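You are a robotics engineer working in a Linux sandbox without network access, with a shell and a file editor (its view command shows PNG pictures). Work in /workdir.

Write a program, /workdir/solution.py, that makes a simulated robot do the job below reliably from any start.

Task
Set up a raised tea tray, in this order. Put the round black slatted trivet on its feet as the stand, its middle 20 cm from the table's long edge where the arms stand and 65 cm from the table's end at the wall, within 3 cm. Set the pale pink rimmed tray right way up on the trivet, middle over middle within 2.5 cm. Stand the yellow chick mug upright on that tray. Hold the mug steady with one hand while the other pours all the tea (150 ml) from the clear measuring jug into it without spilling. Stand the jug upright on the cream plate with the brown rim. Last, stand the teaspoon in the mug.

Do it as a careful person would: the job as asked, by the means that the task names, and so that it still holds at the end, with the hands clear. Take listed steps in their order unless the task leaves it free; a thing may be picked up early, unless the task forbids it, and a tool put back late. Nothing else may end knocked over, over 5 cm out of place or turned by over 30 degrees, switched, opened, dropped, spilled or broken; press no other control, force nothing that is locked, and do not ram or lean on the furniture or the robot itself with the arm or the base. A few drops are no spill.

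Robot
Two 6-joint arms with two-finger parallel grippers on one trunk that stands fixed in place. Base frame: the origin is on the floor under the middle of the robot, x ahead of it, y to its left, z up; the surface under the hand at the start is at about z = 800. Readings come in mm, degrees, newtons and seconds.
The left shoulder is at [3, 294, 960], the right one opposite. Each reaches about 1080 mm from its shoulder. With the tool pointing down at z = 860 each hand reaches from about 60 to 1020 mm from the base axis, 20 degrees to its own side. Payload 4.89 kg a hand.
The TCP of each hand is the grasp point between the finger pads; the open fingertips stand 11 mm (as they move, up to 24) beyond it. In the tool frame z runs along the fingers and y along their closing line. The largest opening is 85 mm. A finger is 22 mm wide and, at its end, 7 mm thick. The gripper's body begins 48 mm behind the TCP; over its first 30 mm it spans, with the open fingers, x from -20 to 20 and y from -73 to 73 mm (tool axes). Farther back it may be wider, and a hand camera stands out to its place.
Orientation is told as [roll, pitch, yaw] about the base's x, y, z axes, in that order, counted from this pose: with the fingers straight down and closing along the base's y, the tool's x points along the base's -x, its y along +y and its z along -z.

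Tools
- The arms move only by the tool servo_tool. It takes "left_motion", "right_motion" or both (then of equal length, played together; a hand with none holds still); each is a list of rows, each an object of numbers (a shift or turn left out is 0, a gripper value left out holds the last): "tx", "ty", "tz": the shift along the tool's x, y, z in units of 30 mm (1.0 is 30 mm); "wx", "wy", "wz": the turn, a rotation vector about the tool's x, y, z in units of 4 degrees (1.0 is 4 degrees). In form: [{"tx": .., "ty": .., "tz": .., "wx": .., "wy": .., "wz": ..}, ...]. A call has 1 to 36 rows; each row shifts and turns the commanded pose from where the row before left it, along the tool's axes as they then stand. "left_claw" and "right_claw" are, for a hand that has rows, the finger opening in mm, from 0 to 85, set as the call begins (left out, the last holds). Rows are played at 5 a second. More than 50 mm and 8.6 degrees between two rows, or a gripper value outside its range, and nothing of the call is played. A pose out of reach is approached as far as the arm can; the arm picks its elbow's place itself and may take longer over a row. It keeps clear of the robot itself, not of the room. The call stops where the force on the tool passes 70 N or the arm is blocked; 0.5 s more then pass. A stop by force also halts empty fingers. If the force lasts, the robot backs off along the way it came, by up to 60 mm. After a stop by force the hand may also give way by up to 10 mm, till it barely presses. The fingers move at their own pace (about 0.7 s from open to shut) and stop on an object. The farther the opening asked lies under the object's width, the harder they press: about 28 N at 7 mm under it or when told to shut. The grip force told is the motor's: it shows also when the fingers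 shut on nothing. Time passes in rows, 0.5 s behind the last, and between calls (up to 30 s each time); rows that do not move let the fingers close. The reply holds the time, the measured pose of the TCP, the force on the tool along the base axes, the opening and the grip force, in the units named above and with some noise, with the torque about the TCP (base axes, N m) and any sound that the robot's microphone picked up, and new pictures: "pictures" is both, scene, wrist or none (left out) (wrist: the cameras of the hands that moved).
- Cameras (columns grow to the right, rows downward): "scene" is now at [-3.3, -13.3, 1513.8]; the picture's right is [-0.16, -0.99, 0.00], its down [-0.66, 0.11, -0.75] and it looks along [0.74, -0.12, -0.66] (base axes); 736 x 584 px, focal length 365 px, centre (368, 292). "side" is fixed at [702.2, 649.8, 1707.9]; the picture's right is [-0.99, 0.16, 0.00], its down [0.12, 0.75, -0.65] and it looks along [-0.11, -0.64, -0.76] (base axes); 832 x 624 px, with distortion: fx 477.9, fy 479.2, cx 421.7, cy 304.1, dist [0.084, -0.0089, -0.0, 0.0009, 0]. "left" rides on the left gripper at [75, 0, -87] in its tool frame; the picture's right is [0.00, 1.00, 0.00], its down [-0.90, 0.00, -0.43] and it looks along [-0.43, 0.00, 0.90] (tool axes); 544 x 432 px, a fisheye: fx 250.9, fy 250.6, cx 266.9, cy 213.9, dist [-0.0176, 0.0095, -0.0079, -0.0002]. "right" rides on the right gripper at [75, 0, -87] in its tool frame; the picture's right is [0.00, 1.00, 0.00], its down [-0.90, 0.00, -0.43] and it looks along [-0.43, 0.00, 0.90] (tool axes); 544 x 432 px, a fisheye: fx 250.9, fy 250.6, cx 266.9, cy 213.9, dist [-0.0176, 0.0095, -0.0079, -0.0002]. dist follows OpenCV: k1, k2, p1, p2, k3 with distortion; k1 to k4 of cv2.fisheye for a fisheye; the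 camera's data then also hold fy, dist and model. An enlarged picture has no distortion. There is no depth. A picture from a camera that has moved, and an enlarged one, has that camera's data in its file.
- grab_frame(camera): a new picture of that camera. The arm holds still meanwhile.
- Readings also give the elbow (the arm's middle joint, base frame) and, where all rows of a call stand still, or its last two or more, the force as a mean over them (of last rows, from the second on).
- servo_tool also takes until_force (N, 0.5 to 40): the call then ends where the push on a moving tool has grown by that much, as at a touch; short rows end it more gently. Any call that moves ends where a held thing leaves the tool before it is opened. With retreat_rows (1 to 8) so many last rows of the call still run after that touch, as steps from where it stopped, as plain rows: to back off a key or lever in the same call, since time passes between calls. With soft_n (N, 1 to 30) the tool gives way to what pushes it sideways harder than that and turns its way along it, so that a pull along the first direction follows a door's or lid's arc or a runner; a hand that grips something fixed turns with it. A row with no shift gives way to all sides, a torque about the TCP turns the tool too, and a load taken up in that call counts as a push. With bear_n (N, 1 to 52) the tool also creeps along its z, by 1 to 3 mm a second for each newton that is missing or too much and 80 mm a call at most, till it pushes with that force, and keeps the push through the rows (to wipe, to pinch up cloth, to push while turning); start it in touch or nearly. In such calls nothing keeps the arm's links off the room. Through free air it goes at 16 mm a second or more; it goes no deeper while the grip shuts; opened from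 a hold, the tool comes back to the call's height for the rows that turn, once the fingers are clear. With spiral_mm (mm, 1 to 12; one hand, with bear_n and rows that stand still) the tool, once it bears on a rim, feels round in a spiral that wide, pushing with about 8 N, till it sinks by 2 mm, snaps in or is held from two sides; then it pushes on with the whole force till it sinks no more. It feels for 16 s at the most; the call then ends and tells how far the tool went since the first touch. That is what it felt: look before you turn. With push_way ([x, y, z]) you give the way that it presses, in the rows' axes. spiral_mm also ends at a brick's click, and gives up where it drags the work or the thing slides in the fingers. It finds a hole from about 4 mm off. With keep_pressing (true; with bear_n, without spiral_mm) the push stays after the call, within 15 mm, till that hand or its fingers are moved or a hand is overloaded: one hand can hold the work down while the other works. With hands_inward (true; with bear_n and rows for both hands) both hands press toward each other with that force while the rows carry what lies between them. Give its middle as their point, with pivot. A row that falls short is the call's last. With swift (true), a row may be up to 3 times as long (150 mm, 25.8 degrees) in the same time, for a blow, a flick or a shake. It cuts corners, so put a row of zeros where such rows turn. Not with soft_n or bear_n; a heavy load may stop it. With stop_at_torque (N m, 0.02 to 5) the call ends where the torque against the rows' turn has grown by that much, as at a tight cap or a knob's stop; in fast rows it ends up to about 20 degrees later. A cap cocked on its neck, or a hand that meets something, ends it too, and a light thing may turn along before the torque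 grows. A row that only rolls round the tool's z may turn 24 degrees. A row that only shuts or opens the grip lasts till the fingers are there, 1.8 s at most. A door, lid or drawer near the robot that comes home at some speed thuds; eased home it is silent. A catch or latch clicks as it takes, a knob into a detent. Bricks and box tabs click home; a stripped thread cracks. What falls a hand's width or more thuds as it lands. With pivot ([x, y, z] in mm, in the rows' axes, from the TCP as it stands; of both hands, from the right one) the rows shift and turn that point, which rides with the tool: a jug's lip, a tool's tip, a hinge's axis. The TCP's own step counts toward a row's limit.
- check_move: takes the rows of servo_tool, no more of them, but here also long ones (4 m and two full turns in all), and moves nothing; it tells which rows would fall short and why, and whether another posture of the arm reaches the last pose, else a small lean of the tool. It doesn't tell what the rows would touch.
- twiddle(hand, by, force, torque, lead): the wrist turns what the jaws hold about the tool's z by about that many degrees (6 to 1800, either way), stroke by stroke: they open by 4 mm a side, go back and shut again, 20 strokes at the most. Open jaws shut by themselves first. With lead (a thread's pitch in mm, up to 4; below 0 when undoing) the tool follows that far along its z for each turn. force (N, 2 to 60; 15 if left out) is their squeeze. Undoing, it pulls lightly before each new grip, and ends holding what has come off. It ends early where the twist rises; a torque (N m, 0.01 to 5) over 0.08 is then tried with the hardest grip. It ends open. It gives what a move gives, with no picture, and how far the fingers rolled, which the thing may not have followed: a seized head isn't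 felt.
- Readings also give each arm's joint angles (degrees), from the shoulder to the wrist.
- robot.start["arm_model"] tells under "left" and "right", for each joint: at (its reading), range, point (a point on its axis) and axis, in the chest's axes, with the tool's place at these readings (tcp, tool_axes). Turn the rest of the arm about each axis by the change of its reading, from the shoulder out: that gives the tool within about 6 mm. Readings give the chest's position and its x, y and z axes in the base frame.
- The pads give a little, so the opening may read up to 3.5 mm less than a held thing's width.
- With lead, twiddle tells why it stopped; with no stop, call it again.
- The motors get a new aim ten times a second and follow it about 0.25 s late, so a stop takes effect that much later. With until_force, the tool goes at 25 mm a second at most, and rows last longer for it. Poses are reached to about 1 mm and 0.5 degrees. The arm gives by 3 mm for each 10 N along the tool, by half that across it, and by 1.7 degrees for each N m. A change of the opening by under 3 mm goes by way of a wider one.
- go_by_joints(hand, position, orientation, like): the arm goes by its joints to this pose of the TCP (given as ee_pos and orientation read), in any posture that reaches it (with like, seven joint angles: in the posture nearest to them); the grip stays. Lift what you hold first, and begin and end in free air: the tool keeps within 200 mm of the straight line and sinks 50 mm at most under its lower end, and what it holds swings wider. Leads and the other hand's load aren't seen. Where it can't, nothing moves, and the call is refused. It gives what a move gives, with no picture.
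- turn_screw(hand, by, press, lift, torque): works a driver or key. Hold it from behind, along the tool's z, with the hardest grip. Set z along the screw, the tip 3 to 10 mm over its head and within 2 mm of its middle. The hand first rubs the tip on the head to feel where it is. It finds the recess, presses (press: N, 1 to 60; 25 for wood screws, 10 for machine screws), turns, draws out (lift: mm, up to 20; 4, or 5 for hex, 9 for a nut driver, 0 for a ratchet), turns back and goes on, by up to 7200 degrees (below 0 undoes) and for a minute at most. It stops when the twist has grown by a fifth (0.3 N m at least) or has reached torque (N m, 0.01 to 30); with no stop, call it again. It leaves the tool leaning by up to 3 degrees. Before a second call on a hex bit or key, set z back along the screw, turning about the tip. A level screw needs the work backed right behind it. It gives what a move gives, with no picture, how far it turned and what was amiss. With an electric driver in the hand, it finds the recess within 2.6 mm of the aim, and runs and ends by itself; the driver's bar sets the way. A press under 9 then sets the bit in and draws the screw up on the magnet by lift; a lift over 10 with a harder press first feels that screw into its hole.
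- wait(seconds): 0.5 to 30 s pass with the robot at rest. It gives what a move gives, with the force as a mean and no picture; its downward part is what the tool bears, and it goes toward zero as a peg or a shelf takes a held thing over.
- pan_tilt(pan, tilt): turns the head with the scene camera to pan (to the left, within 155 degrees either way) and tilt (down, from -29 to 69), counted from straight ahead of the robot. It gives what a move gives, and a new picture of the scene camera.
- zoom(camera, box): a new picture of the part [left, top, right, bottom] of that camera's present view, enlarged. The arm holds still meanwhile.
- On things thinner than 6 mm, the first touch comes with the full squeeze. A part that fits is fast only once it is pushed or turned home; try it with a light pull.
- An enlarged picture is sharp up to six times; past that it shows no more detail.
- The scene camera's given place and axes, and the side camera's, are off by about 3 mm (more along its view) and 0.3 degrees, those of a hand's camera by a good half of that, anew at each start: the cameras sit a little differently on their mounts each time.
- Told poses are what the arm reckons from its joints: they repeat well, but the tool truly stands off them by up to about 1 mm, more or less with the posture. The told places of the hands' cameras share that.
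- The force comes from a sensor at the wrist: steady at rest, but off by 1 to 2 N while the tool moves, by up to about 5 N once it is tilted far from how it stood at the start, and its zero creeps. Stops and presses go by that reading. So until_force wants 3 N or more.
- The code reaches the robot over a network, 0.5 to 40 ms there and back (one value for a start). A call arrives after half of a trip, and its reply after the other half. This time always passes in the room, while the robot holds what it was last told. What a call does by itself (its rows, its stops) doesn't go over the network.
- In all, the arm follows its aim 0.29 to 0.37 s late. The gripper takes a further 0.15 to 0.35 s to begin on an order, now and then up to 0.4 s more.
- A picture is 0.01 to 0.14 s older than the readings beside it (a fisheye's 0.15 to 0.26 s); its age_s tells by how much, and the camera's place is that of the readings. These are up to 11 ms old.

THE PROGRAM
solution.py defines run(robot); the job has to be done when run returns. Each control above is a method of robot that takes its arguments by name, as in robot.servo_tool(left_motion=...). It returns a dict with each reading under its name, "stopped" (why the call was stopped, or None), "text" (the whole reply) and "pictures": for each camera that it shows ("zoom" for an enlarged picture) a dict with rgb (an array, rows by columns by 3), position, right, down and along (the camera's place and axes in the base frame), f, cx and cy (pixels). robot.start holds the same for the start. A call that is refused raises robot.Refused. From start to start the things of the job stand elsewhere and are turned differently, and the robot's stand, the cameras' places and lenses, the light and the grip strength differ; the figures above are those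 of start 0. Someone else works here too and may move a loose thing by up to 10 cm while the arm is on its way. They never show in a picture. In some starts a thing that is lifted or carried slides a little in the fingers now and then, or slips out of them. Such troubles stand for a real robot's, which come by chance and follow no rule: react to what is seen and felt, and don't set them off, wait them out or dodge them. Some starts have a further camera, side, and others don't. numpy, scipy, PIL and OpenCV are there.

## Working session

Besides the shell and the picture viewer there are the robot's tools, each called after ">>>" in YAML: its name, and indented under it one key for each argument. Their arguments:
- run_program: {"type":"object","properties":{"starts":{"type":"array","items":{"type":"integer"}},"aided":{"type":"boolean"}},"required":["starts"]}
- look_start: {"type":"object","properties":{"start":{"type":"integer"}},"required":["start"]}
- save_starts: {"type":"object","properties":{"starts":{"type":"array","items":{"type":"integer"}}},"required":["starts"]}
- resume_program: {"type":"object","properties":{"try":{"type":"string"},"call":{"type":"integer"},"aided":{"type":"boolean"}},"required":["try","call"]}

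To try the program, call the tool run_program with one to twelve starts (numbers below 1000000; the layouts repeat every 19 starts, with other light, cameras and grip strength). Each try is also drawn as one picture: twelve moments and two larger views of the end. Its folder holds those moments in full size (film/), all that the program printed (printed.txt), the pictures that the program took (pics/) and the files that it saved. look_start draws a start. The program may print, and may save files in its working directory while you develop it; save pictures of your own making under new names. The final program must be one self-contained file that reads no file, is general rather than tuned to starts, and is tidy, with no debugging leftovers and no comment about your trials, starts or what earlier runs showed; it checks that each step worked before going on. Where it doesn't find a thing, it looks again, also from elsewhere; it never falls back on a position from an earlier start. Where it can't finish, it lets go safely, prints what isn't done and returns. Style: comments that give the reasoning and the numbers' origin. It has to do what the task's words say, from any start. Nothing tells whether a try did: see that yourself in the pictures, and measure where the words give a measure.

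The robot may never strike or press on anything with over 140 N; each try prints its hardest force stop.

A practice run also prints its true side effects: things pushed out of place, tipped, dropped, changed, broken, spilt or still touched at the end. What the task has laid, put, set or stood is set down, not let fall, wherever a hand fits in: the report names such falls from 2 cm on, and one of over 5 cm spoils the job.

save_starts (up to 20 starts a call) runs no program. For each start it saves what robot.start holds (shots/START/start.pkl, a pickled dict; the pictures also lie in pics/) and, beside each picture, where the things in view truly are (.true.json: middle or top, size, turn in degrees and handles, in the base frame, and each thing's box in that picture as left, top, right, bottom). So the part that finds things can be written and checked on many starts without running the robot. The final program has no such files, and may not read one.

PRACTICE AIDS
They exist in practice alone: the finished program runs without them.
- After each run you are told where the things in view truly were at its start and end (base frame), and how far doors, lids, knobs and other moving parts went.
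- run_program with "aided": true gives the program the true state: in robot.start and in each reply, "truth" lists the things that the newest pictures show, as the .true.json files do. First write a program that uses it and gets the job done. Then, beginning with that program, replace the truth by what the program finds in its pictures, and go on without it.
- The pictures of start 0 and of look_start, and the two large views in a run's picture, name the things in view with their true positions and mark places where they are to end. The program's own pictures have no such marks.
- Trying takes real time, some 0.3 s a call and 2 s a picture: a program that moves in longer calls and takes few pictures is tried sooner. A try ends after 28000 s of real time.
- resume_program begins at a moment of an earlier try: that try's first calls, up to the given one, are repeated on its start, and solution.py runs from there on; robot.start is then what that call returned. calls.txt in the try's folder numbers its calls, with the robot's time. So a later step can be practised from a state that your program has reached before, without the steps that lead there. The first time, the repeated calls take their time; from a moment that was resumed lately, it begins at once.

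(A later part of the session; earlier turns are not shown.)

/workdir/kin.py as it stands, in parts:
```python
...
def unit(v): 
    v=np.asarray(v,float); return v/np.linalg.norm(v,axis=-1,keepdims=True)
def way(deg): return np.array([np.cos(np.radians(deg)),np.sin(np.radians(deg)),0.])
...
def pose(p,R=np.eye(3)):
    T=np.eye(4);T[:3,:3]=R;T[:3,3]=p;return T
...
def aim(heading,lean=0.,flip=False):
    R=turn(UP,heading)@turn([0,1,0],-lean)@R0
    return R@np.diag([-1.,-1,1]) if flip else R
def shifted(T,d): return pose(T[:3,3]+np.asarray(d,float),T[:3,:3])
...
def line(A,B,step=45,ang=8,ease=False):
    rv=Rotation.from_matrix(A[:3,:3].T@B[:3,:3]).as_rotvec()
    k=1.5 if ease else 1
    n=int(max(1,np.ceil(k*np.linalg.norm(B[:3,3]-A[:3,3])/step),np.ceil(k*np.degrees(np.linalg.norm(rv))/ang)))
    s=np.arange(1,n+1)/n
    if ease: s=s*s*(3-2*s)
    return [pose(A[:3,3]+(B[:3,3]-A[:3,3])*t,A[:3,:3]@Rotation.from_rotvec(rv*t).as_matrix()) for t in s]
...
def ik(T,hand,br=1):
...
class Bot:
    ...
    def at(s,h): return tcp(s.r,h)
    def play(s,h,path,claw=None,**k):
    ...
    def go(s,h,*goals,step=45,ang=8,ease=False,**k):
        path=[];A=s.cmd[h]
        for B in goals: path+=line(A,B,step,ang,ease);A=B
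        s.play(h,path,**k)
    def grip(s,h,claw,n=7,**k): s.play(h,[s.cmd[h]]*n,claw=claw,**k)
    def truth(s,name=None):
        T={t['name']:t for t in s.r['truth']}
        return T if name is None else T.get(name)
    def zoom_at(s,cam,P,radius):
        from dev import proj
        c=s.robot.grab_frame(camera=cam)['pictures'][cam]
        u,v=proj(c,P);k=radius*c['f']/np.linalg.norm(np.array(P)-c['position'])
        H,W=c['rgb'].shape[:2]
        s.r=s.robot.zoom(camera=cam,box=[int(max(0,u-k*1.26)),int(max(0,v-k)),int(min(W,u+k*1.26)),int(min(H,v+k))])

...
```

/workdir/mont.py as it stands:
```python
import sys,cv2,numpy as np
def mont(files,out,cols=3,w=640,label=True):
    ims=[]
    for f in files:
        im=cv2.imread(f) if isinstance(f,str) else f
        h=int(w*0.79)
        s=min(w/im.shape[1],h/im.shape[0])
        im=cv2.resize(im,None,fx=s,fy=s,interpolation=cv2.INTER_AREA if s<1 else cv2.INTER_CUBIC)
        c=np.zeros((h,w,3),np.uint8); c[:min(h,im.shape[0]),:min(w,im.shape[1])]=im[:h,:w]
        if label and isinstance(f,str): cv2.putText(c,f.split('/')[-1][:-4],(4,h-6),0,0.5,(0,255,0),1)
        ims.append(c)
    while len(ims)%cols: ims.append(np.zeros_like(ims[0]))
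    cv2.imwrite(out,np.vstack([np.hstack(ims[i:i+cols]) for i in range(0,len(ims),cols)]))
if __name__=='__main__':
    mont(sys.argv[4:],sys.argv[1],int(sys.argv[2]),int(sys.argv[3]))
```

View /workdir/view/a.png

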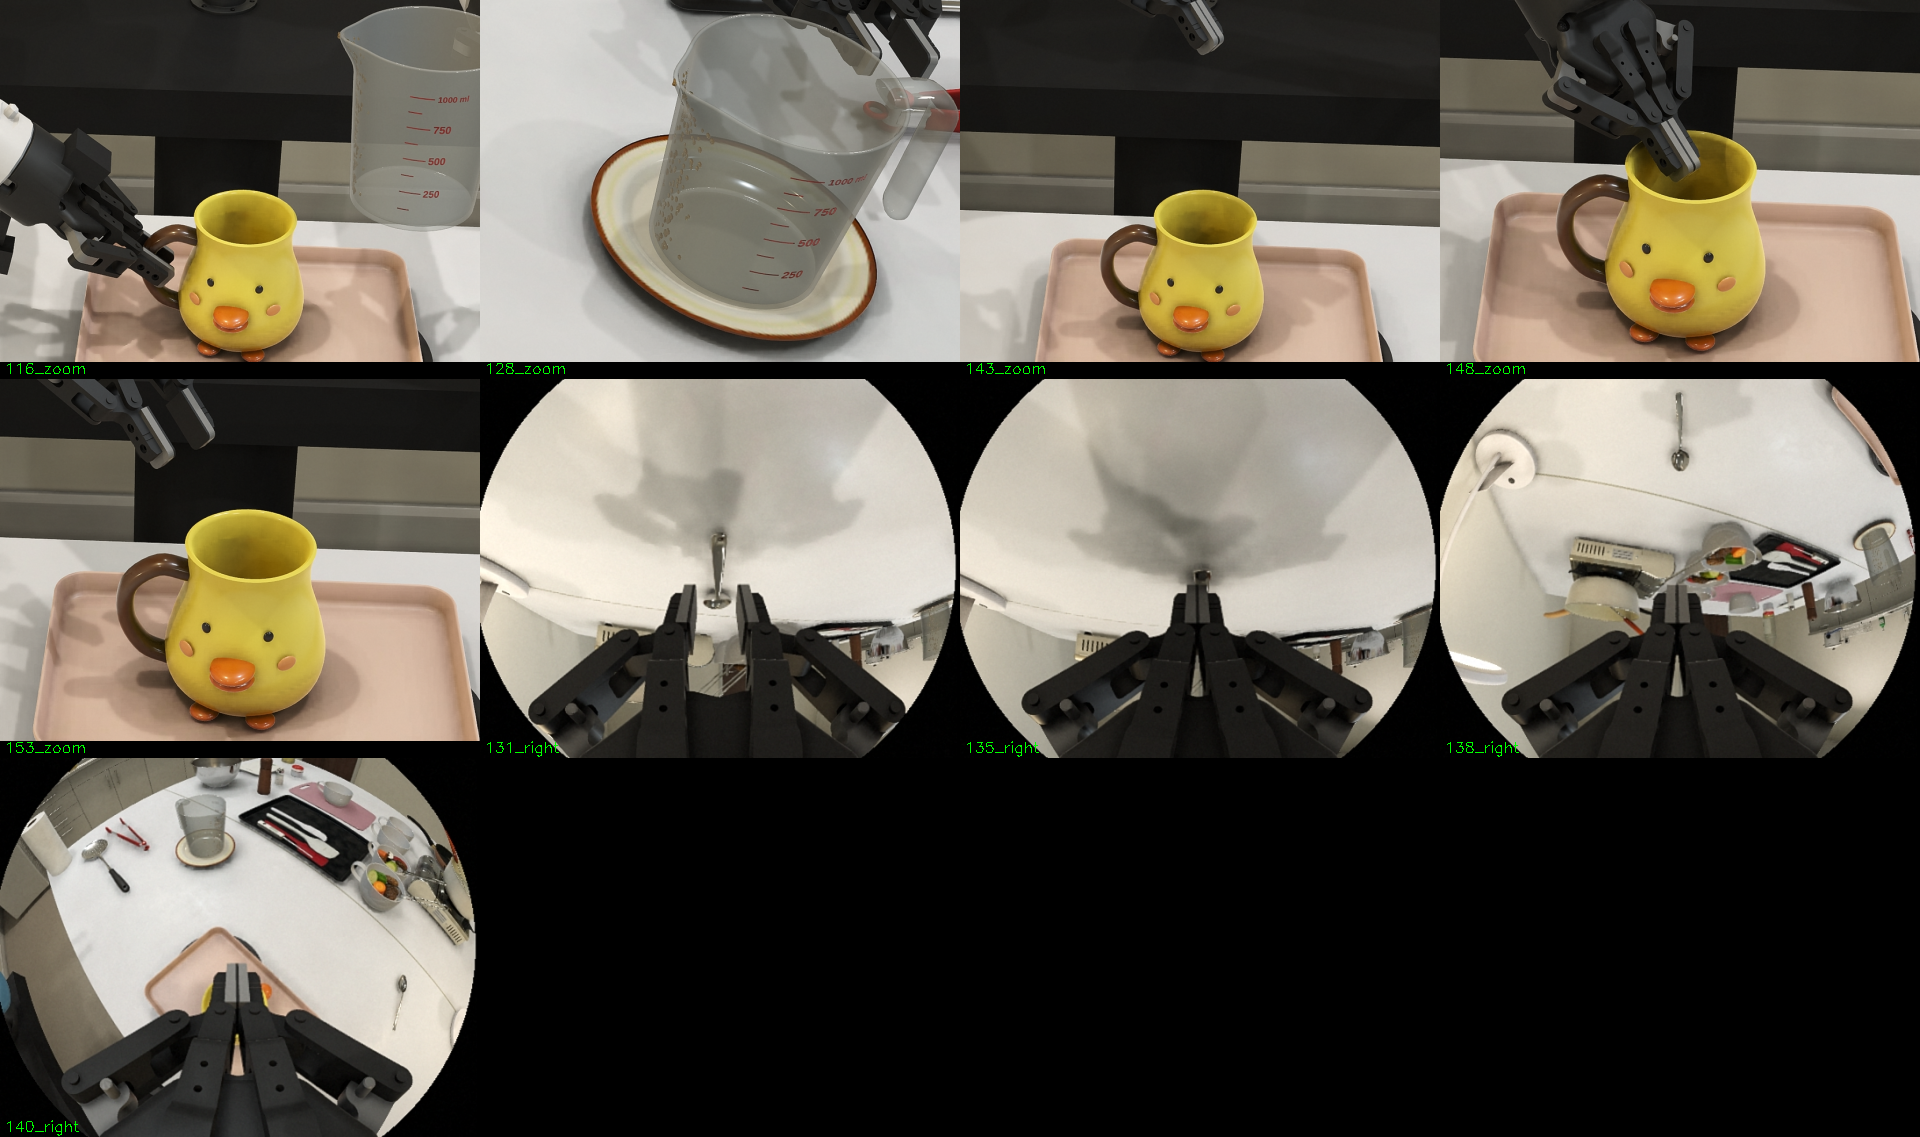

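```bash
cd /workdir; cat > solution.py <<'E'
import sys; sys.path.insert(0,'/workdir')
from kin import *
def run(robot):
    b=Bot(robot); T=b.truth()
    show=b.show
    def quiet(on): b.show=(lambda *a:None) if on else show
    def tr(n):
        t=b.truth(n); print('   TRUTH',n,t and {k:t[k] for k in('centre','yaw','tilt','foot_top_z')})
    def down(h,d,f=4):
        b.play(h,line(b.cmd[h],shifted(b.cmd[h],[0,0,-d]),3),until_force=f); b.cmd[h]=b.at(h)
    def still(h): b.grip(h,None,3)
    # trivet push
    c=np.array(T['trivet']['centre']);c[2]=815;goal=np.array([630,70,815.]);d=unit(goal-c)
    hd=np.degrees(np.arctan2(d[1],d[0]));print(hd)
    R=aim(hd)
    b.go('left',pose(c-d*115+[0,0,100],R),pose(c-d*115,R),claw=85)
    b.go('left',pose(goal-d*90.3,R),step=8,pictures='wrist');tr('trivet')
    b.go('left',pose(goal-d*110,R),pose(goal-d*110+[0,0,100],R),pose([400,450,1150],aim(0)));tr('trivet')
    t=T['teaspoon'];s=np.array(t['centre']);s[2]=800;y=t['yaw']
    R=aim(y+90,50);G=pose(s-way(y+90)*170+[0,0,50]-R@[75,0,-87],R)
    print(np.round(ik(G,'right')[0]))
    b.go('right',shifted(G,[0,0,150]),G);b.zoom_at('right',s,70)
    b.go('right',shifted(G,[0,0,150]),pose(s+[-50,0,150],aim(0,20)))
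    for lean,x in ((40,-25),(20,-25),(0,-30),(20,-35),(40,-10),(-30,-25)):
        b.r=robot.grab_frame(camera='right')
        t=b.truth('teaspoon');s=np.array(t['centre']);s[2]=800;y=t['yaw']
        print('=== lean',lean,'x',x)
        R=aim(y,lean) if lean<0 else aim(y+180,-lean) if abs(y)>100 else aim(y,lean)
        if lean<0: R=aim(y,lean)
        fwd=np.sign(lean)*11*np.cos(np.radians(lean))
        tip=s+(x+fwd)*way(y)+[0,0,11*abs(np.sin(np.radians(lean)))]
        G=pose(tip-24*R[:,2],R)
        quiet(1)
        b.go('right',shifted(G,[0,0,60]),shifted(G,[0,0,10]),claw=20);still('right')
        quiet(0)
        down('right',16,3)
        b.go('right',shifted(b.cmd['right'],[0,0,.5]))
        b.grip('right',0);tr('teaspoon')
        G=b.cmd['right']
        b.go('right',shifted(G,[0,0,30]),step=10,pictures='wrist');tr('teaspoon')
        quiet(1)
        b.go('right',G,step=10);b.grip('right',20)
        b.go('right',shifted(G,[0,0,60]))
E
```

```text
(no output)
```

>>> run_program:
  starts: [4]
  aided: true

```text
start 4: the program ran to its end; ended at 110 s after 67 calls; force stops 0; side effects: none; picture: runs/012_start4/film.png
truly, at the start (base frame, mm): trivet middle [600.0, 300.0, 809.0], turned 90.0 degrees; back table top [740.0, 184.0, 800.0], turned 90.0 degrees; small tray middle [593.0, -242.0, 810.0], turned 90.0 degrees; chick mug middle [768.0, -499.0, 857.0], turned 1.0 degrees; measuring jug middle [843.0, 56.0, 872.0], turned -23.0 degrees; side plate middle [842.0, 342.0, 809.0], turned -148.0 degrees; teaspoon middle [832.0, -280.0, 807.0], turned -95.0 degrees; lamp head middle [953.0, -402.0, 1135.0], turned to -0.4 degrees (shut -30.0, open 50.0)
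truly, at the end (base frame, mm): trivet middle [630.0, 70.0, 809.0], turned 91.0 degrees; back table top [740.0, 184.0, 800.0], turned 90.0 degrees; small tray middle [593.0, -242.0, 810.0], turned 90.0 degrees; chick mug middle [768.0, -499.0, 857.0], turned 1.0 degrees; measuring jug middle [843.0, 56.0, 872.0], turned -23.0 degrees; side plate middle [842.0, 342.0, 809.0], turned -148.0 degrees; teaspoon middle [833.0, -280.0, 807.0], turned -95.0 degrees; class card middle [1006.0, -502.0, 859.0], turned 105.0 degrees; lamp head middle [953.0, -402.0, 1135.0], turned to -0.4 degrees (shut -30.0, open 50.0); desk lamp middle [1018.0, -505.0, 970.0], turned 90.0 degrees; lamp button middle [1060.0, -493.0, 816.0], slid to -0.0 (shut 0.0, open 2.0); shiitake mushroom middle [1086.0, -27.0, 870.0], turned 58.0 degrees; mesh strainer middle [1113.0, -81.0, 874.0], turned -93.0 degrees; carrot piece middle [1089.0, 4.0, 852.0], turned -152.0 degrees; shiitake mushroom middle [1122.0, -23.0, 857.0], turned 77.0 degrees; courgette piece middle [1115.0, -18.0, 824.0], turned 117.0 degrees
truly, parts that move: lamp head turns from -30 (shut) to 50 (open) degrees: -0.4 at the start, -0.4 to -0.4 on the way, -0.4 at the end; lamp button slides from 0 (shut) to 2 (open) mm: -0 at the start, -0 to -0 on the way, -0 at the end
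 844.0]}
=== lean 20 x -35
STOP stopped in row 6 (right hand): the force on the tool changed by as much as was asked; the commanded pose now lies on the row's line, as far along as the tool got 6.5 
 r 70.4 [834.9, -247.2, 826.8] [0.1, -20.0, -95.1] F [-0.7, 0.2, 1.5] M [0.04, -0.1, 0.1] gap 20.1 0.1
 r 71.3 [834.9, -247.2, 826.8] [0.1, -20.0, -95.1] F [-0.6, 0.4, 0.9] M [0.02, -0.08, 0.09] gap 20.1 0.1
 r 74.0 [834.9, -247.2, 826.9] [0.1, -20.0, -95.1] F [-1.0, 0.4, 0.3] M [-0.04, -0.13, 0.1] gap 8.1 30.6
   TRUTH teaspoon {'centre': [832.0, -280.0, 807.0], 'yaw': -95.0, 'tilt': 1, 'foot_top_z': [800.0, 815.0]}
 r 75.3 [834.9, -247.3, 857.2] [0.2, -19.9, -95.1] F [-0.8, -0.3, -1.3] M [0.02, -0.1, 0.1] gap 8.1 30.5
   TRUTH teaspoon {'centre': [832.0, -280.0, 837.0], 'yaw': -95.0, 'tilt': 1, 'foot_top_z': [830.0, 845.0]}
=== lean 40 x -10
STOP stopped in row 6 (right hand): the force on the tool changed by as much as was asked; the commanded pose now lies on the row's line, as far along as the tool got 6.4 
 r 85.0 [834.9, -263.0, 825.8] [-0.2, -40.0, -94.7] F [-1.5, 0.1, 1.3] M [0.01, -0.19, 0.18] gap 20.1 0.0
 r 85.9 [834.9, -263.1, 825.9] [-0.2, -40.0, -94.7] F [-1.5, 0.6, 0.7] M [-0.01, -0.18, 0.19] gap 20.1 0.1
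 r 88.4 [834.9, -263.0, 826.0] [-0.2, -40.0, -94.7] F [-1.6, 0.6, 1.2] M [0.04, -0.2, 0.21] gap 6.8 30.2
   TRUTH teaspoon {'centre': [833.0, -280.0, 807.0], 'yaw': -96.0, 'tilt': 1, 'foot_top_z': [800.0, 815.0]}
 r 89.7 [834.8, -263.1, 856.3] [-0.2, -39.9, -94.7] F [-1.1, 0.0, -0.8] M [-0.02, -0.11, 0.14] gap 6.8 29.8
   TRUTH teaspoon {'centre': [833.0, -280.0, 837.0], 'yaw': -96.0, 'tilt': 1, 'foot_top_z': [830.0, 845.0]}
=== lean -30 x -25
STOP stopped in row 6 (right hand): the force on the tool changed by as much as was asked; the commanded pose now lies on the row's line, as far along as the tool got 6.9 
 r 100.6 [835.0, -257.4, 827.2] [0.2, 29.9, -94.8] F [-0.4, -0.7, 2.5] M [0.02, -0.01, -0.02] gap 20.1 0.0
 r 101.5 [835.0, -257.4, 827.2] [0.2, 29.9, -94.8] F [-0.3, -0.4, 2.2] M [-0.07, 0.01, -0.01] gap 20.1 0.1
 r 104.0 [835.0, -257.4, 827.3] [0.2, 29.9, -94.8] F [-0.5, -1.0, 1.9] M [0.01, -0.01, -0.03] gap 7.8 30.6
   TRUTH teaspoon {'centre': [833.0, -280.0, 807.0], 'yaw': -96.0, 'tilt': 5, 'foot_top_z': [799.0, 816.0]}
 r 105.3 [834.9, -257.2, 856.9] [0.2, 29.9, -94.8] F [-0.3, -0.8, 0.6] M [0.06, -0.02, -0.03] gap 7.8 30.6
   TRUTH teaspoon {'centre': [833.0, -280.0, 837.0], 'yaw': -96.0, 'tilt': 5, 'foot_top_z': [829.0, 846.0]}
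```

```bash
cd /workdir; grep -v '^STOP stopped in row.*changed' runs/012_start4/printed.txt | cut -c1-125 | head -60;  P=runs/012_start4/pics; python3 mont.py view/a.png 4 480 $P/*zoom.png $(ls $P/*right.png | tail -11 | awk 'NR%2==1')  $(ls $P/*left.png | tail -1)
```

```text
-82.5685920288275
 l 3.6 [585.7, 413.5, 815.1] [0.1, 0.2, -82.4] F [0.0, 0.1, 0.6] M [-0.02, -0.02, 0.0] gap 85.2 0.1
 l 10.9 [618.1, 158.8, 815.6] [0.2, 0.2, -82.3] F [-0.9, 3.1, 2.7] M [0.0, -0.21, 0.14] gap 85.2 0.0
   TRUTH trivet {'centre': [630.0, 70.0, 809.0], 'yaw': 91.0, 'tilt': 0, 'foot_top_z': [800.0, 818.0]}
 l 14.8 [400.2, 448.6, 1150.2] [0.1, 0.0, -0.1] F [-0.1, 0.0, -0.6] M [0.01, -0.02, -0.01] gap 85.2 0.1
   TRUTH trivet {'centre': [630.0, 70.0, 809.0], 'yaw': 91.0, 'tilt': 0, 'foot_top_z': [800.0, 818.0]}
[  3.  42.   0. 109. 201.  96.   5.]
 r 17.9 [777.3, -275.6, 851.8] [0.1, -49.9, -5.1] F [-3.1, 0.1, 0.6] M [0.08, -0.13, 0.0] gap 85.2 0.1
 r 20.3 [781.9, -280.1, 950.3] [-0.3, -20.2, 0.3] F [-1.2, -0.9, 0.0] M [0.16, -0.1, 0.06] gap 85.2 0.1
=== lean 40 x -25
 r 27.1 [834.7, -248.5, 825.9] [-0.2, -40.1, -94.8] F [-1.7, 0.5, 1.8] M [0.03, -0.17, 0.19] gap 19.5 0.0
 r 28.0 [834.7, -248.5, 825.9] [-0.3, -40.1, -94.8] F [-1.7, 0.2, 0.6] M [0.05, -0.17, 0.19] gap 19.5 0.1
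 r 30.5 [834.7, -248.5, 825.9] [-0.3, -40.1, -94.8] F [-1.0, 0.1, 0.8] M [0.06, -0.12, 0.14] gap 7.8 30.9
   TRUTH teaspoon {'centre': [832.0, -280.0, 807.0], 'yaw': -95.0, 'tilt': 1, 'foot_top_z': [800.0, 814.0]}
 r 31.8 [834.7, -248.3, 855.9] [-0.3, -40.0, -94.8] F [-1.3, 1.0, -0.3] M [-0.1, -0.16, 0.16] gap 7.8 30.2
   TRUTH teaspoon {'centre': [832.0, -280.0, 837.0], 'yaw': -95.0, 'tilt': 1, 'foot_top_z': [830.0, 845.0]}
=== lean 20 x -25
 r 41.4 [834.1, -257.1, 826.6] [0.0, -19.9, -95.0] F [-0.8, 0.2, 1.0] M [-0.02, -0.1, 0.12] gap 20.5 0.0
 r 42.4 [834.1, -257.1, 826.6] [0.1, -19.9, -95.0] F [-0.5, -0.2, 0.4] M [0.02, -0.06, 0.09] gap 20.5 0.1
 r 45.0 [834.1, -257.1, 826.7] [0.1, -20.0, -95.0] F [-0.5, 0.0, 0.2] M [-0.01, -0.07, 0.08] gap 7.8 30.7
   TRUTH teaspoon {'centre': [832.0, -280.0, 807.0], 'yaw': -95.0, 'tilt': 1, 'foot_top_z': [800.0, 814.0]}
 r 46.4 [833.8, -256.8, 856.6] [0.1, -19.9, -95.0] F [-0.4, 0.5, -0.8] M [-0.06, -0.07, 0.03] gap 7.8 30.7
   TRUTH teaspoon {'centre': [832.0, -280.0, 837.0], 'yaw': -95.0, 'tilt': 1, 'foot_top_z': [829.0, 844.0]}
=== lean 0 x -30
 r 56.0 [834.3, -250.5, 824.5] [0.1, -0.1, -95.1] F [0.0, -1.0, 1.2] M [0.18, -0.01, 0.04] gap 20.1 0.0
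 r 56.9 [834.3, -250.5, 824.6] [0.2, -0.1, -95.1] F [-0.4, -0.5, 0.7] M [0.11, -0.05, 0.03] gap 20.1 0.3
 r 59.4 [834.3, -250.5, 824.7] [0.2, -0.1, -95.1] F [-0.3, -1.2, 0.9] M [0.17, -0.05, 0.02] gap 8.4 31.0
   TRUTH teaspoon {'centre': [832.0, -280.0, 807.0], 'yaw': -95.0, 'tilt': 0, 'foot_top_z': [800.0, 814.0]}
 r 60.7 [833.9, -250.5, 854.7] [0.2, -0.1, -95.1] F [0.2, -1.0, -1.1] M [0.17, 0.01, -0.02] gap 8.4 30.8
   TRUTH teaspoon {'centre': [832.0, -280.0, 837.0], 'yaw': -95.0, 'tilt': 0, 'foot_top_z': [830.0, 844.0]}
=== lean 20 x -35
 r 70.4 [834.9, -247.2, 826.8] [0.1, -20.0, -95.1] F [-0.7, 0.2, 1.5] M [0.04, -0.1, 0.1] gap 20.1 0.1
 r 71.3 [834.9, -247.2, 826.8] [0.1, -20.0, -95.1] F [-0.6, 0.4, 0.9] M [0.02, -0.08, 0.09] gap 20.1 0.1
 r 74.0 [834.9, -247.2, 826.9] [0.1, -20.0, -95.1] F [-1.0, 0.4, 0.3] M [-0.04, -0.13, 0.1] gap 8.1 30.6
   TRUTH teaspoon {'centre': [832.0, -280.0, 807.0], 'yaw': -95.0, 'tilt': 1, 'foot_top_z': [800.0, 815.0]}
 r 75.3 [834.9, -247.3, 857.2] [0.2, -19.9, -95.1] F [-0.8, -0.3, -1.3] M [0.02, -0.1, 0.1] gap 8.1 30.5
   TRUTH teaspoon {'centre': [832.0, -280.0, 837.0], 'yaw': -95.0, 'tilt': 1, 'foot_top_z': [830.0, 845.0]}
=== lean 40 x -10
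 r 85.0 [834.9, -263.0, 825.8] [-0.2, -40.0, -94.7] F [-1.5, 0.1, 1.3] M [0.01, -0.19, 0.18] gap 20.1 0.0
 r 85.9 [834.9, -263.1, 825.9] [-0.2, -40.0, -94.7] F [-1.5, 0.6, 0.7] M [-0.01, -0.18, 0.19] gap 20.1 0.1
 r 88.4 [834.9, -263.0, 826.0] [-0.2, -40.0, -94.7] F [-1.6, 0.6, 1.2] M [0.04, -0.2, 0.21] gap 6.8 30.2
   TRUTH teaspoon {'centre': [833.0, -280.0, 807.0], 'yaw': -96.0, 'tilt': 1, 'foot_top_z': [800.0, 815.0]}
 r 89.7 [834.8, -263.1, 856.3] [-0.2, -39.9, -94.7] F [-1.1, 0.0, -0.8] M [-0.02, -0.11, 0.14] gap 6.8 29.8
   TRUTH teaspoon {'centre': [833.0, -280.0, 837.0], 'yaw': -96.0, 'tilt': 1, 'foot_top_z': [830.0, 845.0]}
=== lean -30 x -25
 r 100.6 [835.0, -257.4, 827.2] [0.2, 29.9, -94.8] F [-0.4, -0.7, 2.5] M [0.02, -0.01, -0.02] gap 20.1 0.0
 r 101.5 [835.0, -257.4, 827.2] [0.2, 29.9, -94.8] F [-0.3, -0.4, 2.2] M [-0.07, 0.01, -0.01] gap 20.1 0.1
 r 104.0 [835.0, -257.4, 827.3] [0.2, 29.9, -94.8] F [-0.5, -1.0, 1.9] M [0.01, -0.01, -0.03] gap 7.8 30.6
   TRUTH teaspoon {'centre': [833.0, -280.0, 807.0], 'yaw': -96.0, 'tilt': 5, 'foot_top_z': [799.0, 816.0]}
 r 105.3 [834.9, -257.2, 856.9] [0.2, 29.9, -94.8] F [-0.3, -0.8, 0.6] M [0.06, -0.02, -0.03] gap 7.8 30.6
   TRUTH teaspoon {'centre': [833.0, -280.0, 837.0], 'yaw': -96.0, 'tilt': 5, 'foot_top_z': [829.0, 846.0]}
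```

View /workdir/view/a.png

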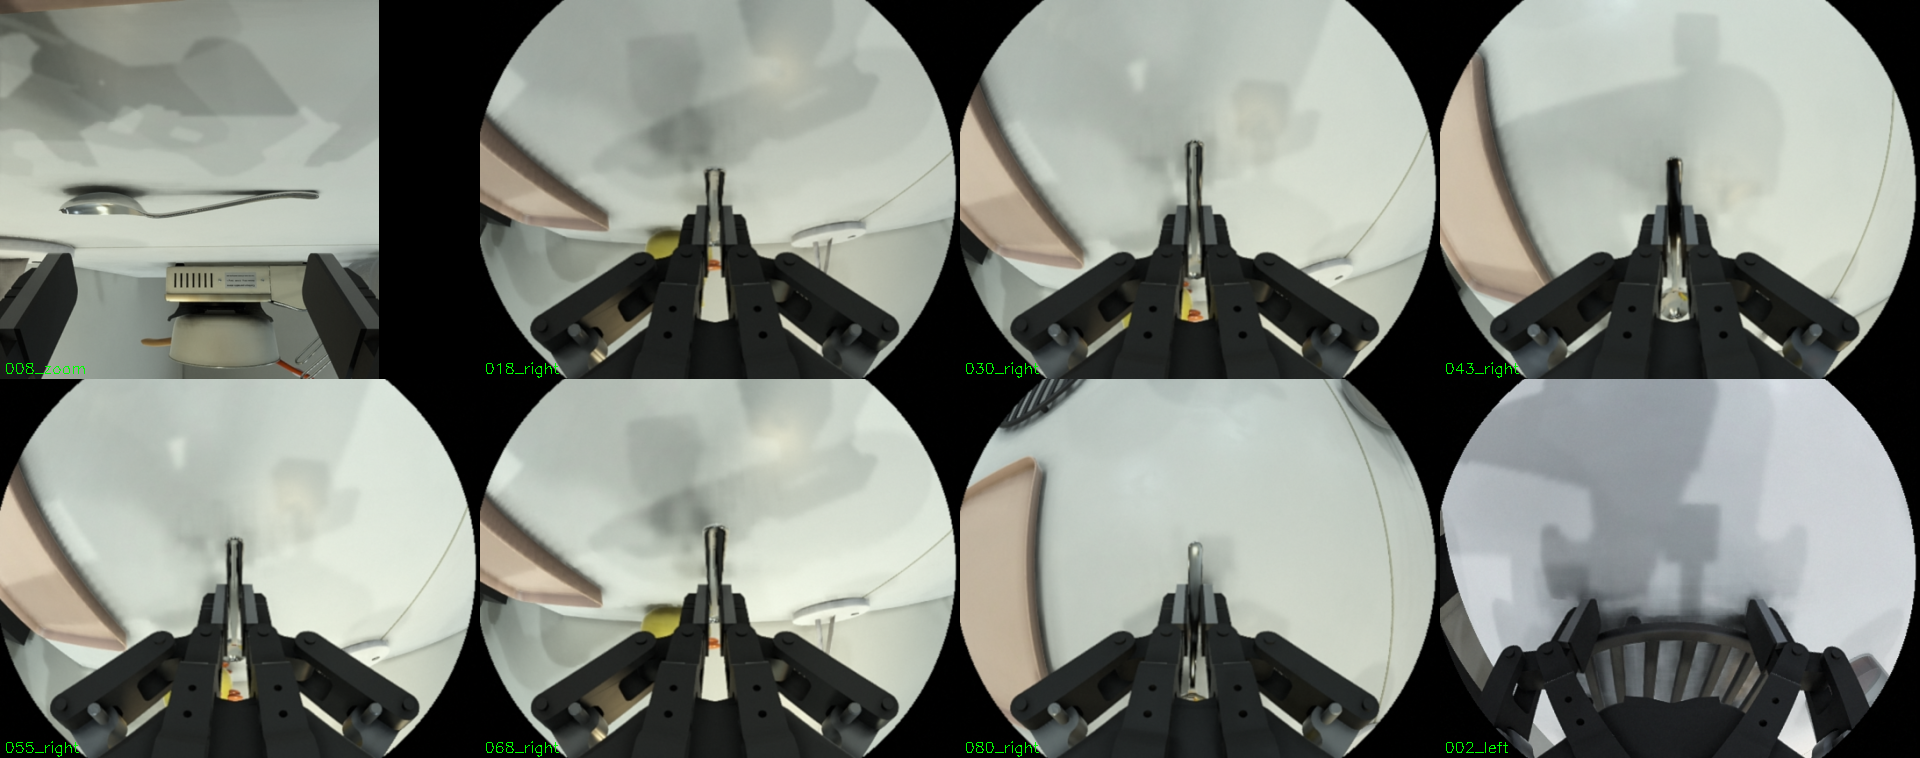

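```bash
cd /workdir; ls; cat kin.py; cat dev.py; cat tools_truth.py; cat mont.py
```

```text
__pycache__
dev.py
kin.py
mont.py
pics
runs
shots
solution.py
start0
tools_truth.py
view
import numpy as np
from scipy.spatial.transform import Rotation
UP=np.array([0.,0,1]); R0=np.diag([-1.,1,-1])
def unit(v): 
    v=np.asarray(v,float); return v/np.linalg.norm(v,axis=-1,keepdims=True)
def way(deg): return np.array([np.cos(np.radians(deg)),np.sin(np.radians(deg)),0.])
def turn(axis,deg): return Rotation.from_rotvec(unit(axis)*np.radians(deg)).as_matrix()
def pose(p,R=np.eye(3)):
    T=np.eye(4);T[:3,:3]=R;T[:3,3]=p;return T
def inv(T): return pose(-T[:3,:3].T@T[:3,3],T[:3,:3].T)
def aim(heading,lean=0.,flip=False):
    R=turn(UP,heading)@turn([0,1,0],-lean)@R0
    return R@np.diag([-1.,-1,1]) if flip else R
def shifted(T,d): return pose(T[:3,3]+np.asarray(d,float),T[:3,:3])
def backed(T,d): return shifted(T,-d*T[:3,2])
def tcp(r,h): return pose(r[h+'_ee_pos'],Rotation.from_euler('xyz',r[h+'_orientation'],degrees=True).as_matrix()@R0)
def line(A,B,step=45,ang=8,ease=False):
    rv=Rotation.from_matrix(A[:3,:3].T@B[:3,:3]).as_rotvec()
    k=1.5 if ease else 1
    n=int(max(1,np.ceil(k*np.linalg.norm(B[:3,3]-A[:3,3])/step),np.ceil(k*np.degrees(np.linalg.norm(rv))/ang)))
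    s=np.arange(1,n+1)/n
    if ease: s=s*s*(3-2*s)
    return [pose(A[:3,3]+(B[:3,3]-A[:3,3])*t,A[:3,:3]@Rotation.from_rotvec(rv*t).as_matrix()) for t in s]
def rows(A,path):
    out=[]
    for B in path:
        D=inv(A)@B;t=D[:3,3]/30;w=Rotation.from_matrix(D[:3,:3]).as_rotvec(degrees=True)/4
        out.append(dict(zip(('tx','ty','tz','wx','wy','wz'),map(float,(*t,*w)))));A=B
    return out
def ik(T,hand,br=1):
    s=1 if hand=='left' else -1
    T=np.asarray(T);p,x,z=T[...,:3,3],T[...,:3,0],T[...,:3,2]
    W=p-242*z-[60,420*s,960]
    r=np.hypot(W[...,0],W[...,1])
    psi=np.arctan2(W[...,1],W[...,0])+s*np.arcsin(np.clip(134/r,-1,1))
    d=np.stack([np.cos(psi),np.sin(psi),0*psi],-1);a=np.stack([-np.sin(psi),np.cos(psi),0*psi],-1)
    q6=br*np.arccos(np.clip(-s*(z*a).sum(-1),-1,1))
    phi=np.arctan2(-(z*d).sum(-1),-z[...,2])+(br<0)*np.pi
    e=np.cos(phi)[...,None]*d-np.sin(phi)[...,None]*UP
    V=W-100*e;u,h=(V*d).sum(-1),V[...,2]
    c=(u*u+h*h-425**2-392**2)/(2*425*392)
    q4=np.arccos(np.clip(c,-1,1))
    q2=np.arctan2(u,h)-np.arctan2(392*np.sin(q4),425+392*np.cos(q4))
    q7=-s*np.arctan2((np.cross(-e,x)*z).sum(-1),(-e*x).sum(-1))
    return np.degrees(np.stack([-s*psi,q2,0*q2,q4,q2+q4-phi,q6,q7],-1)),np.hypot(u,h)
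class Bot:
    def __init__(s,robot):
        s.robot=robot;s.r=robot.start;s.cmd={h:tcp(s.r,h) for h in('left','right')}
    def at(s,h): return tcp(s.r,h)
    def play(s,h,path,claw=None,**k):
        for i in range(0,len(path),36):
            part=path[i:i+36];kw=dict(k)
            if claw is not None: kw[h+'_claw']=claw
            if i+36<len(path): kw.pop('pictures',None)
            s.r=s.robot.servo_tool(**{h+'_motion':rows(s.cmd[h],part)},**kw)
            s.cmd[h]=part[-1]
            e=np.linalg.norm(s.at(h)[:3,3]-part[-1][:3,3])
            if s.r['stopped'] or e>8:
                print('STOP',s.r['stopped'],round(e,1), s.r['text'].split('clock')[0][-300:]);s.cmd[h]=s.at(h);break
        s.show(h)
    def show(s,h,tag=''):
        r=s.r
        if 'clock' not in r: return
        extra=[l for l in r['text'].split('\n') if 'sound' in l.lower() or 'left the' in l]
        print(tag,h[0],r['clock'],r[h+'_ee_pos'],r[h+'_orientation'],'F',r[h+'_force'],'M',r[h+'_torque'],'gap',r[h+'_finger_gap'],r[h+'_gripper_force'],*extra)
    def go(s,h,*goals,step=45,ang=8,ease=False,**k):
        path=[];A=s.cmd[h]
        for B in goals: path+=line(A,B,step,ang,ease);A=B
        s.play(h,path,**k)
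    def grip(s,h,claw,n=7,**k): s.play(h,[s.cmd[h]]*n,claw=claw,**k)
    def truth(s,name=None):
        T={t['name']:t for t in s.r['truth']}
        return T if name is None else T.get(name)
    def zoom_at(s,cam,P,radius):
        from dev import proj
        c=s.robot.grab_frame(camera=cam)['pictures'][cam]
        u,v=proj(c,P);k=radius*c['f']/np.linalg.norm(np.array(P)-c['position'])
        H,W=c['rgb'].shape[:2]
        s.r=s.robot.zoom(camera=cam,box=[int(max(0,u-k*1.26)),int(max(0,v-k)),int(min(W,u+k*1.26)),int(min(H,v+k))])

    def joints(s,h,T,br):
        q=ik(T,h,br)[0]
        s.r=s.robot.go_by_joints(hand=h,position=T[:3,3].tolist(),orientation=Rotation.from_matrix(T[:3,:3]@R0.T).as_euler('xyz',degrees=True).tolist(),like=q.tolist())
        s.cmd[h]=T; print(np.round(q),s.r[h+'_joint angles'],s.r['stopped']);s.show(h)
import numpy as np, cv2, json, pickle
from scipy.spatial.transform import Rotation as Rot
def load(path):
    path=path[:-4] if path.endswith('.png') else path
    c=json.load(open(path+'.json'))
    c={k:(np.array(v,float) if isinstance(v,list) else v) for k,v in c.items()}
    c['rgb']=cv2.imread(path+'.png')[:,:,::-1].copy()
    return c
def proj(c,P):
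    d=np.asarray(P,float)-c['position']
    x,y,z=d@c['right'],d@c['down'],d@c['along']
    if c.get('model')=='fisheye':
        r=np.hypot(x,y)+1e-9;th=np.arctan2(r,z);k=c['dist']
        td=th*(1+k[0]*th**2+k[1]*th**4+k[2]*th**6+k[3]*th**8)
        return np.stack([c['cx']+c['f']*td*x/r,c['cy']+c['fy']*td*y/r],-1)
    return np.stack([c['cx']+c['f']*x/z,c['cy']+c['f']*y/z],-1)
def ray(c,u,v):
    d=c['along']+c['right']*(u-c['cx'])/c['f']+c['down']*(v-c['cy'])/c['f']
    return d/np.linalg.norm(d)
def hit(c,u,v,p0,n):
    d=ray(c,u,v); return c['position']+d*((np.array(p0)-c['position'])@n)/(d@n)
def plane_view(c,o,ex,ey,w,h,s):
    X,Y=np.meshgrid(np.arange(int(w*s))/s-w/2,np.arange(int(h*s))/s-h/2)
    uv=proj(c,np.array(o)+X[...,None]*np.array(ex)+Y[...,None]*np.array(ey)).astype(np.float32)
    return cv2.remap(c['rgb'][:,:,::-1].copy(),uv[...,0],uv[...,1],cv2.INTER_CUBIC)
def grid(im,w,h,s,step=10):
    im=im.copy();o=im.copy()
    for k in range(-int(w/2//step),int(w/2//step)+1):
        x=int((k*step+w/2)*s);cv2.line(o,(x,0),(x,im.shape[0]),(255,0,0) if k%5==0 else (0,160,0),1)
    for k in range(-int(h/2//step),int(h/2//step)+1):
        y=int((k*step+h/2)*s);cv2.line(o,(0,y),(im.shape[1],y),(255,0,0) if k%5==0 else (0,160,0),1)
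    return cv2.addWeighted(im,.7,o,.3,0)
import json,glob,pickle
def truth(s):
    T={}
    for f in glob.glob(f'/workdir/shots/{s}/pics/*.true.json'):
        for t in json.load(open(f))['things']:
            if 'size' in t or t['name'] not in T: T[t['name']]=t
    return T
if __name__=='__main__':
  for s in range(19):
    d=pickle.load(open(f'shots/{s}/start.pkl','rb'))
    print('START',s,d['left_ee_pos'],d['right_ee_pos'],d['head pan, tilt'],'side' in d['pictures'], d['pictures']['scene']['f'])
    o=''
    for n,t in sorted(truth(s).items()):
        if 'size' in t: o+=f" | {n.split()[-1]} {[int(v) for v in t.get('centre',t.get('top'))[:2]]} {t['yaw']:.0f}"+(f" T{t['tilt']}" if t.get('tilt') else '')
        else: o+=str(t)
    print(o)
import sys,cv2,numpy as np
def mont(files,out,cols=3,w=640,label=True):
    ims=[]
    for f in files:
        im=cv2.imread(f) if isinstance(f,str) else f
        h=int(w*0.79)
        s=min(w/im.shape[1],h/im.shape[0])
        im=cv2.resize(im,None,fx=s,fy=s,interpolation=cv2.INTER_AREA if s<1 else cv2.INTER_CUBIC)
        c=np.zeros((h,w,3),np.uint8); c[:min(h,im.shape[0]),:min(w,im.shape[1])]=im[:h,:w]
        if label and isinstance(f,str): cv2.putText(c,f.split('/')[-1][:-4],(4,h-6),0,0.5,(0,255,0),1)
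        ims.append(c)
    while len(ims)%cols: ims.append(np.zeros_like(ims[0]))
    cv2.imwrite(out,np.vstack([np.hstack(ims[i:i+cols]) for i in range(0,len(ims),cols)]))
if __name__=='__main__':
    mont(sys.argv[4:],sys.argv[1],int(sys.argv[2]),int(sys.argv[3]))
```

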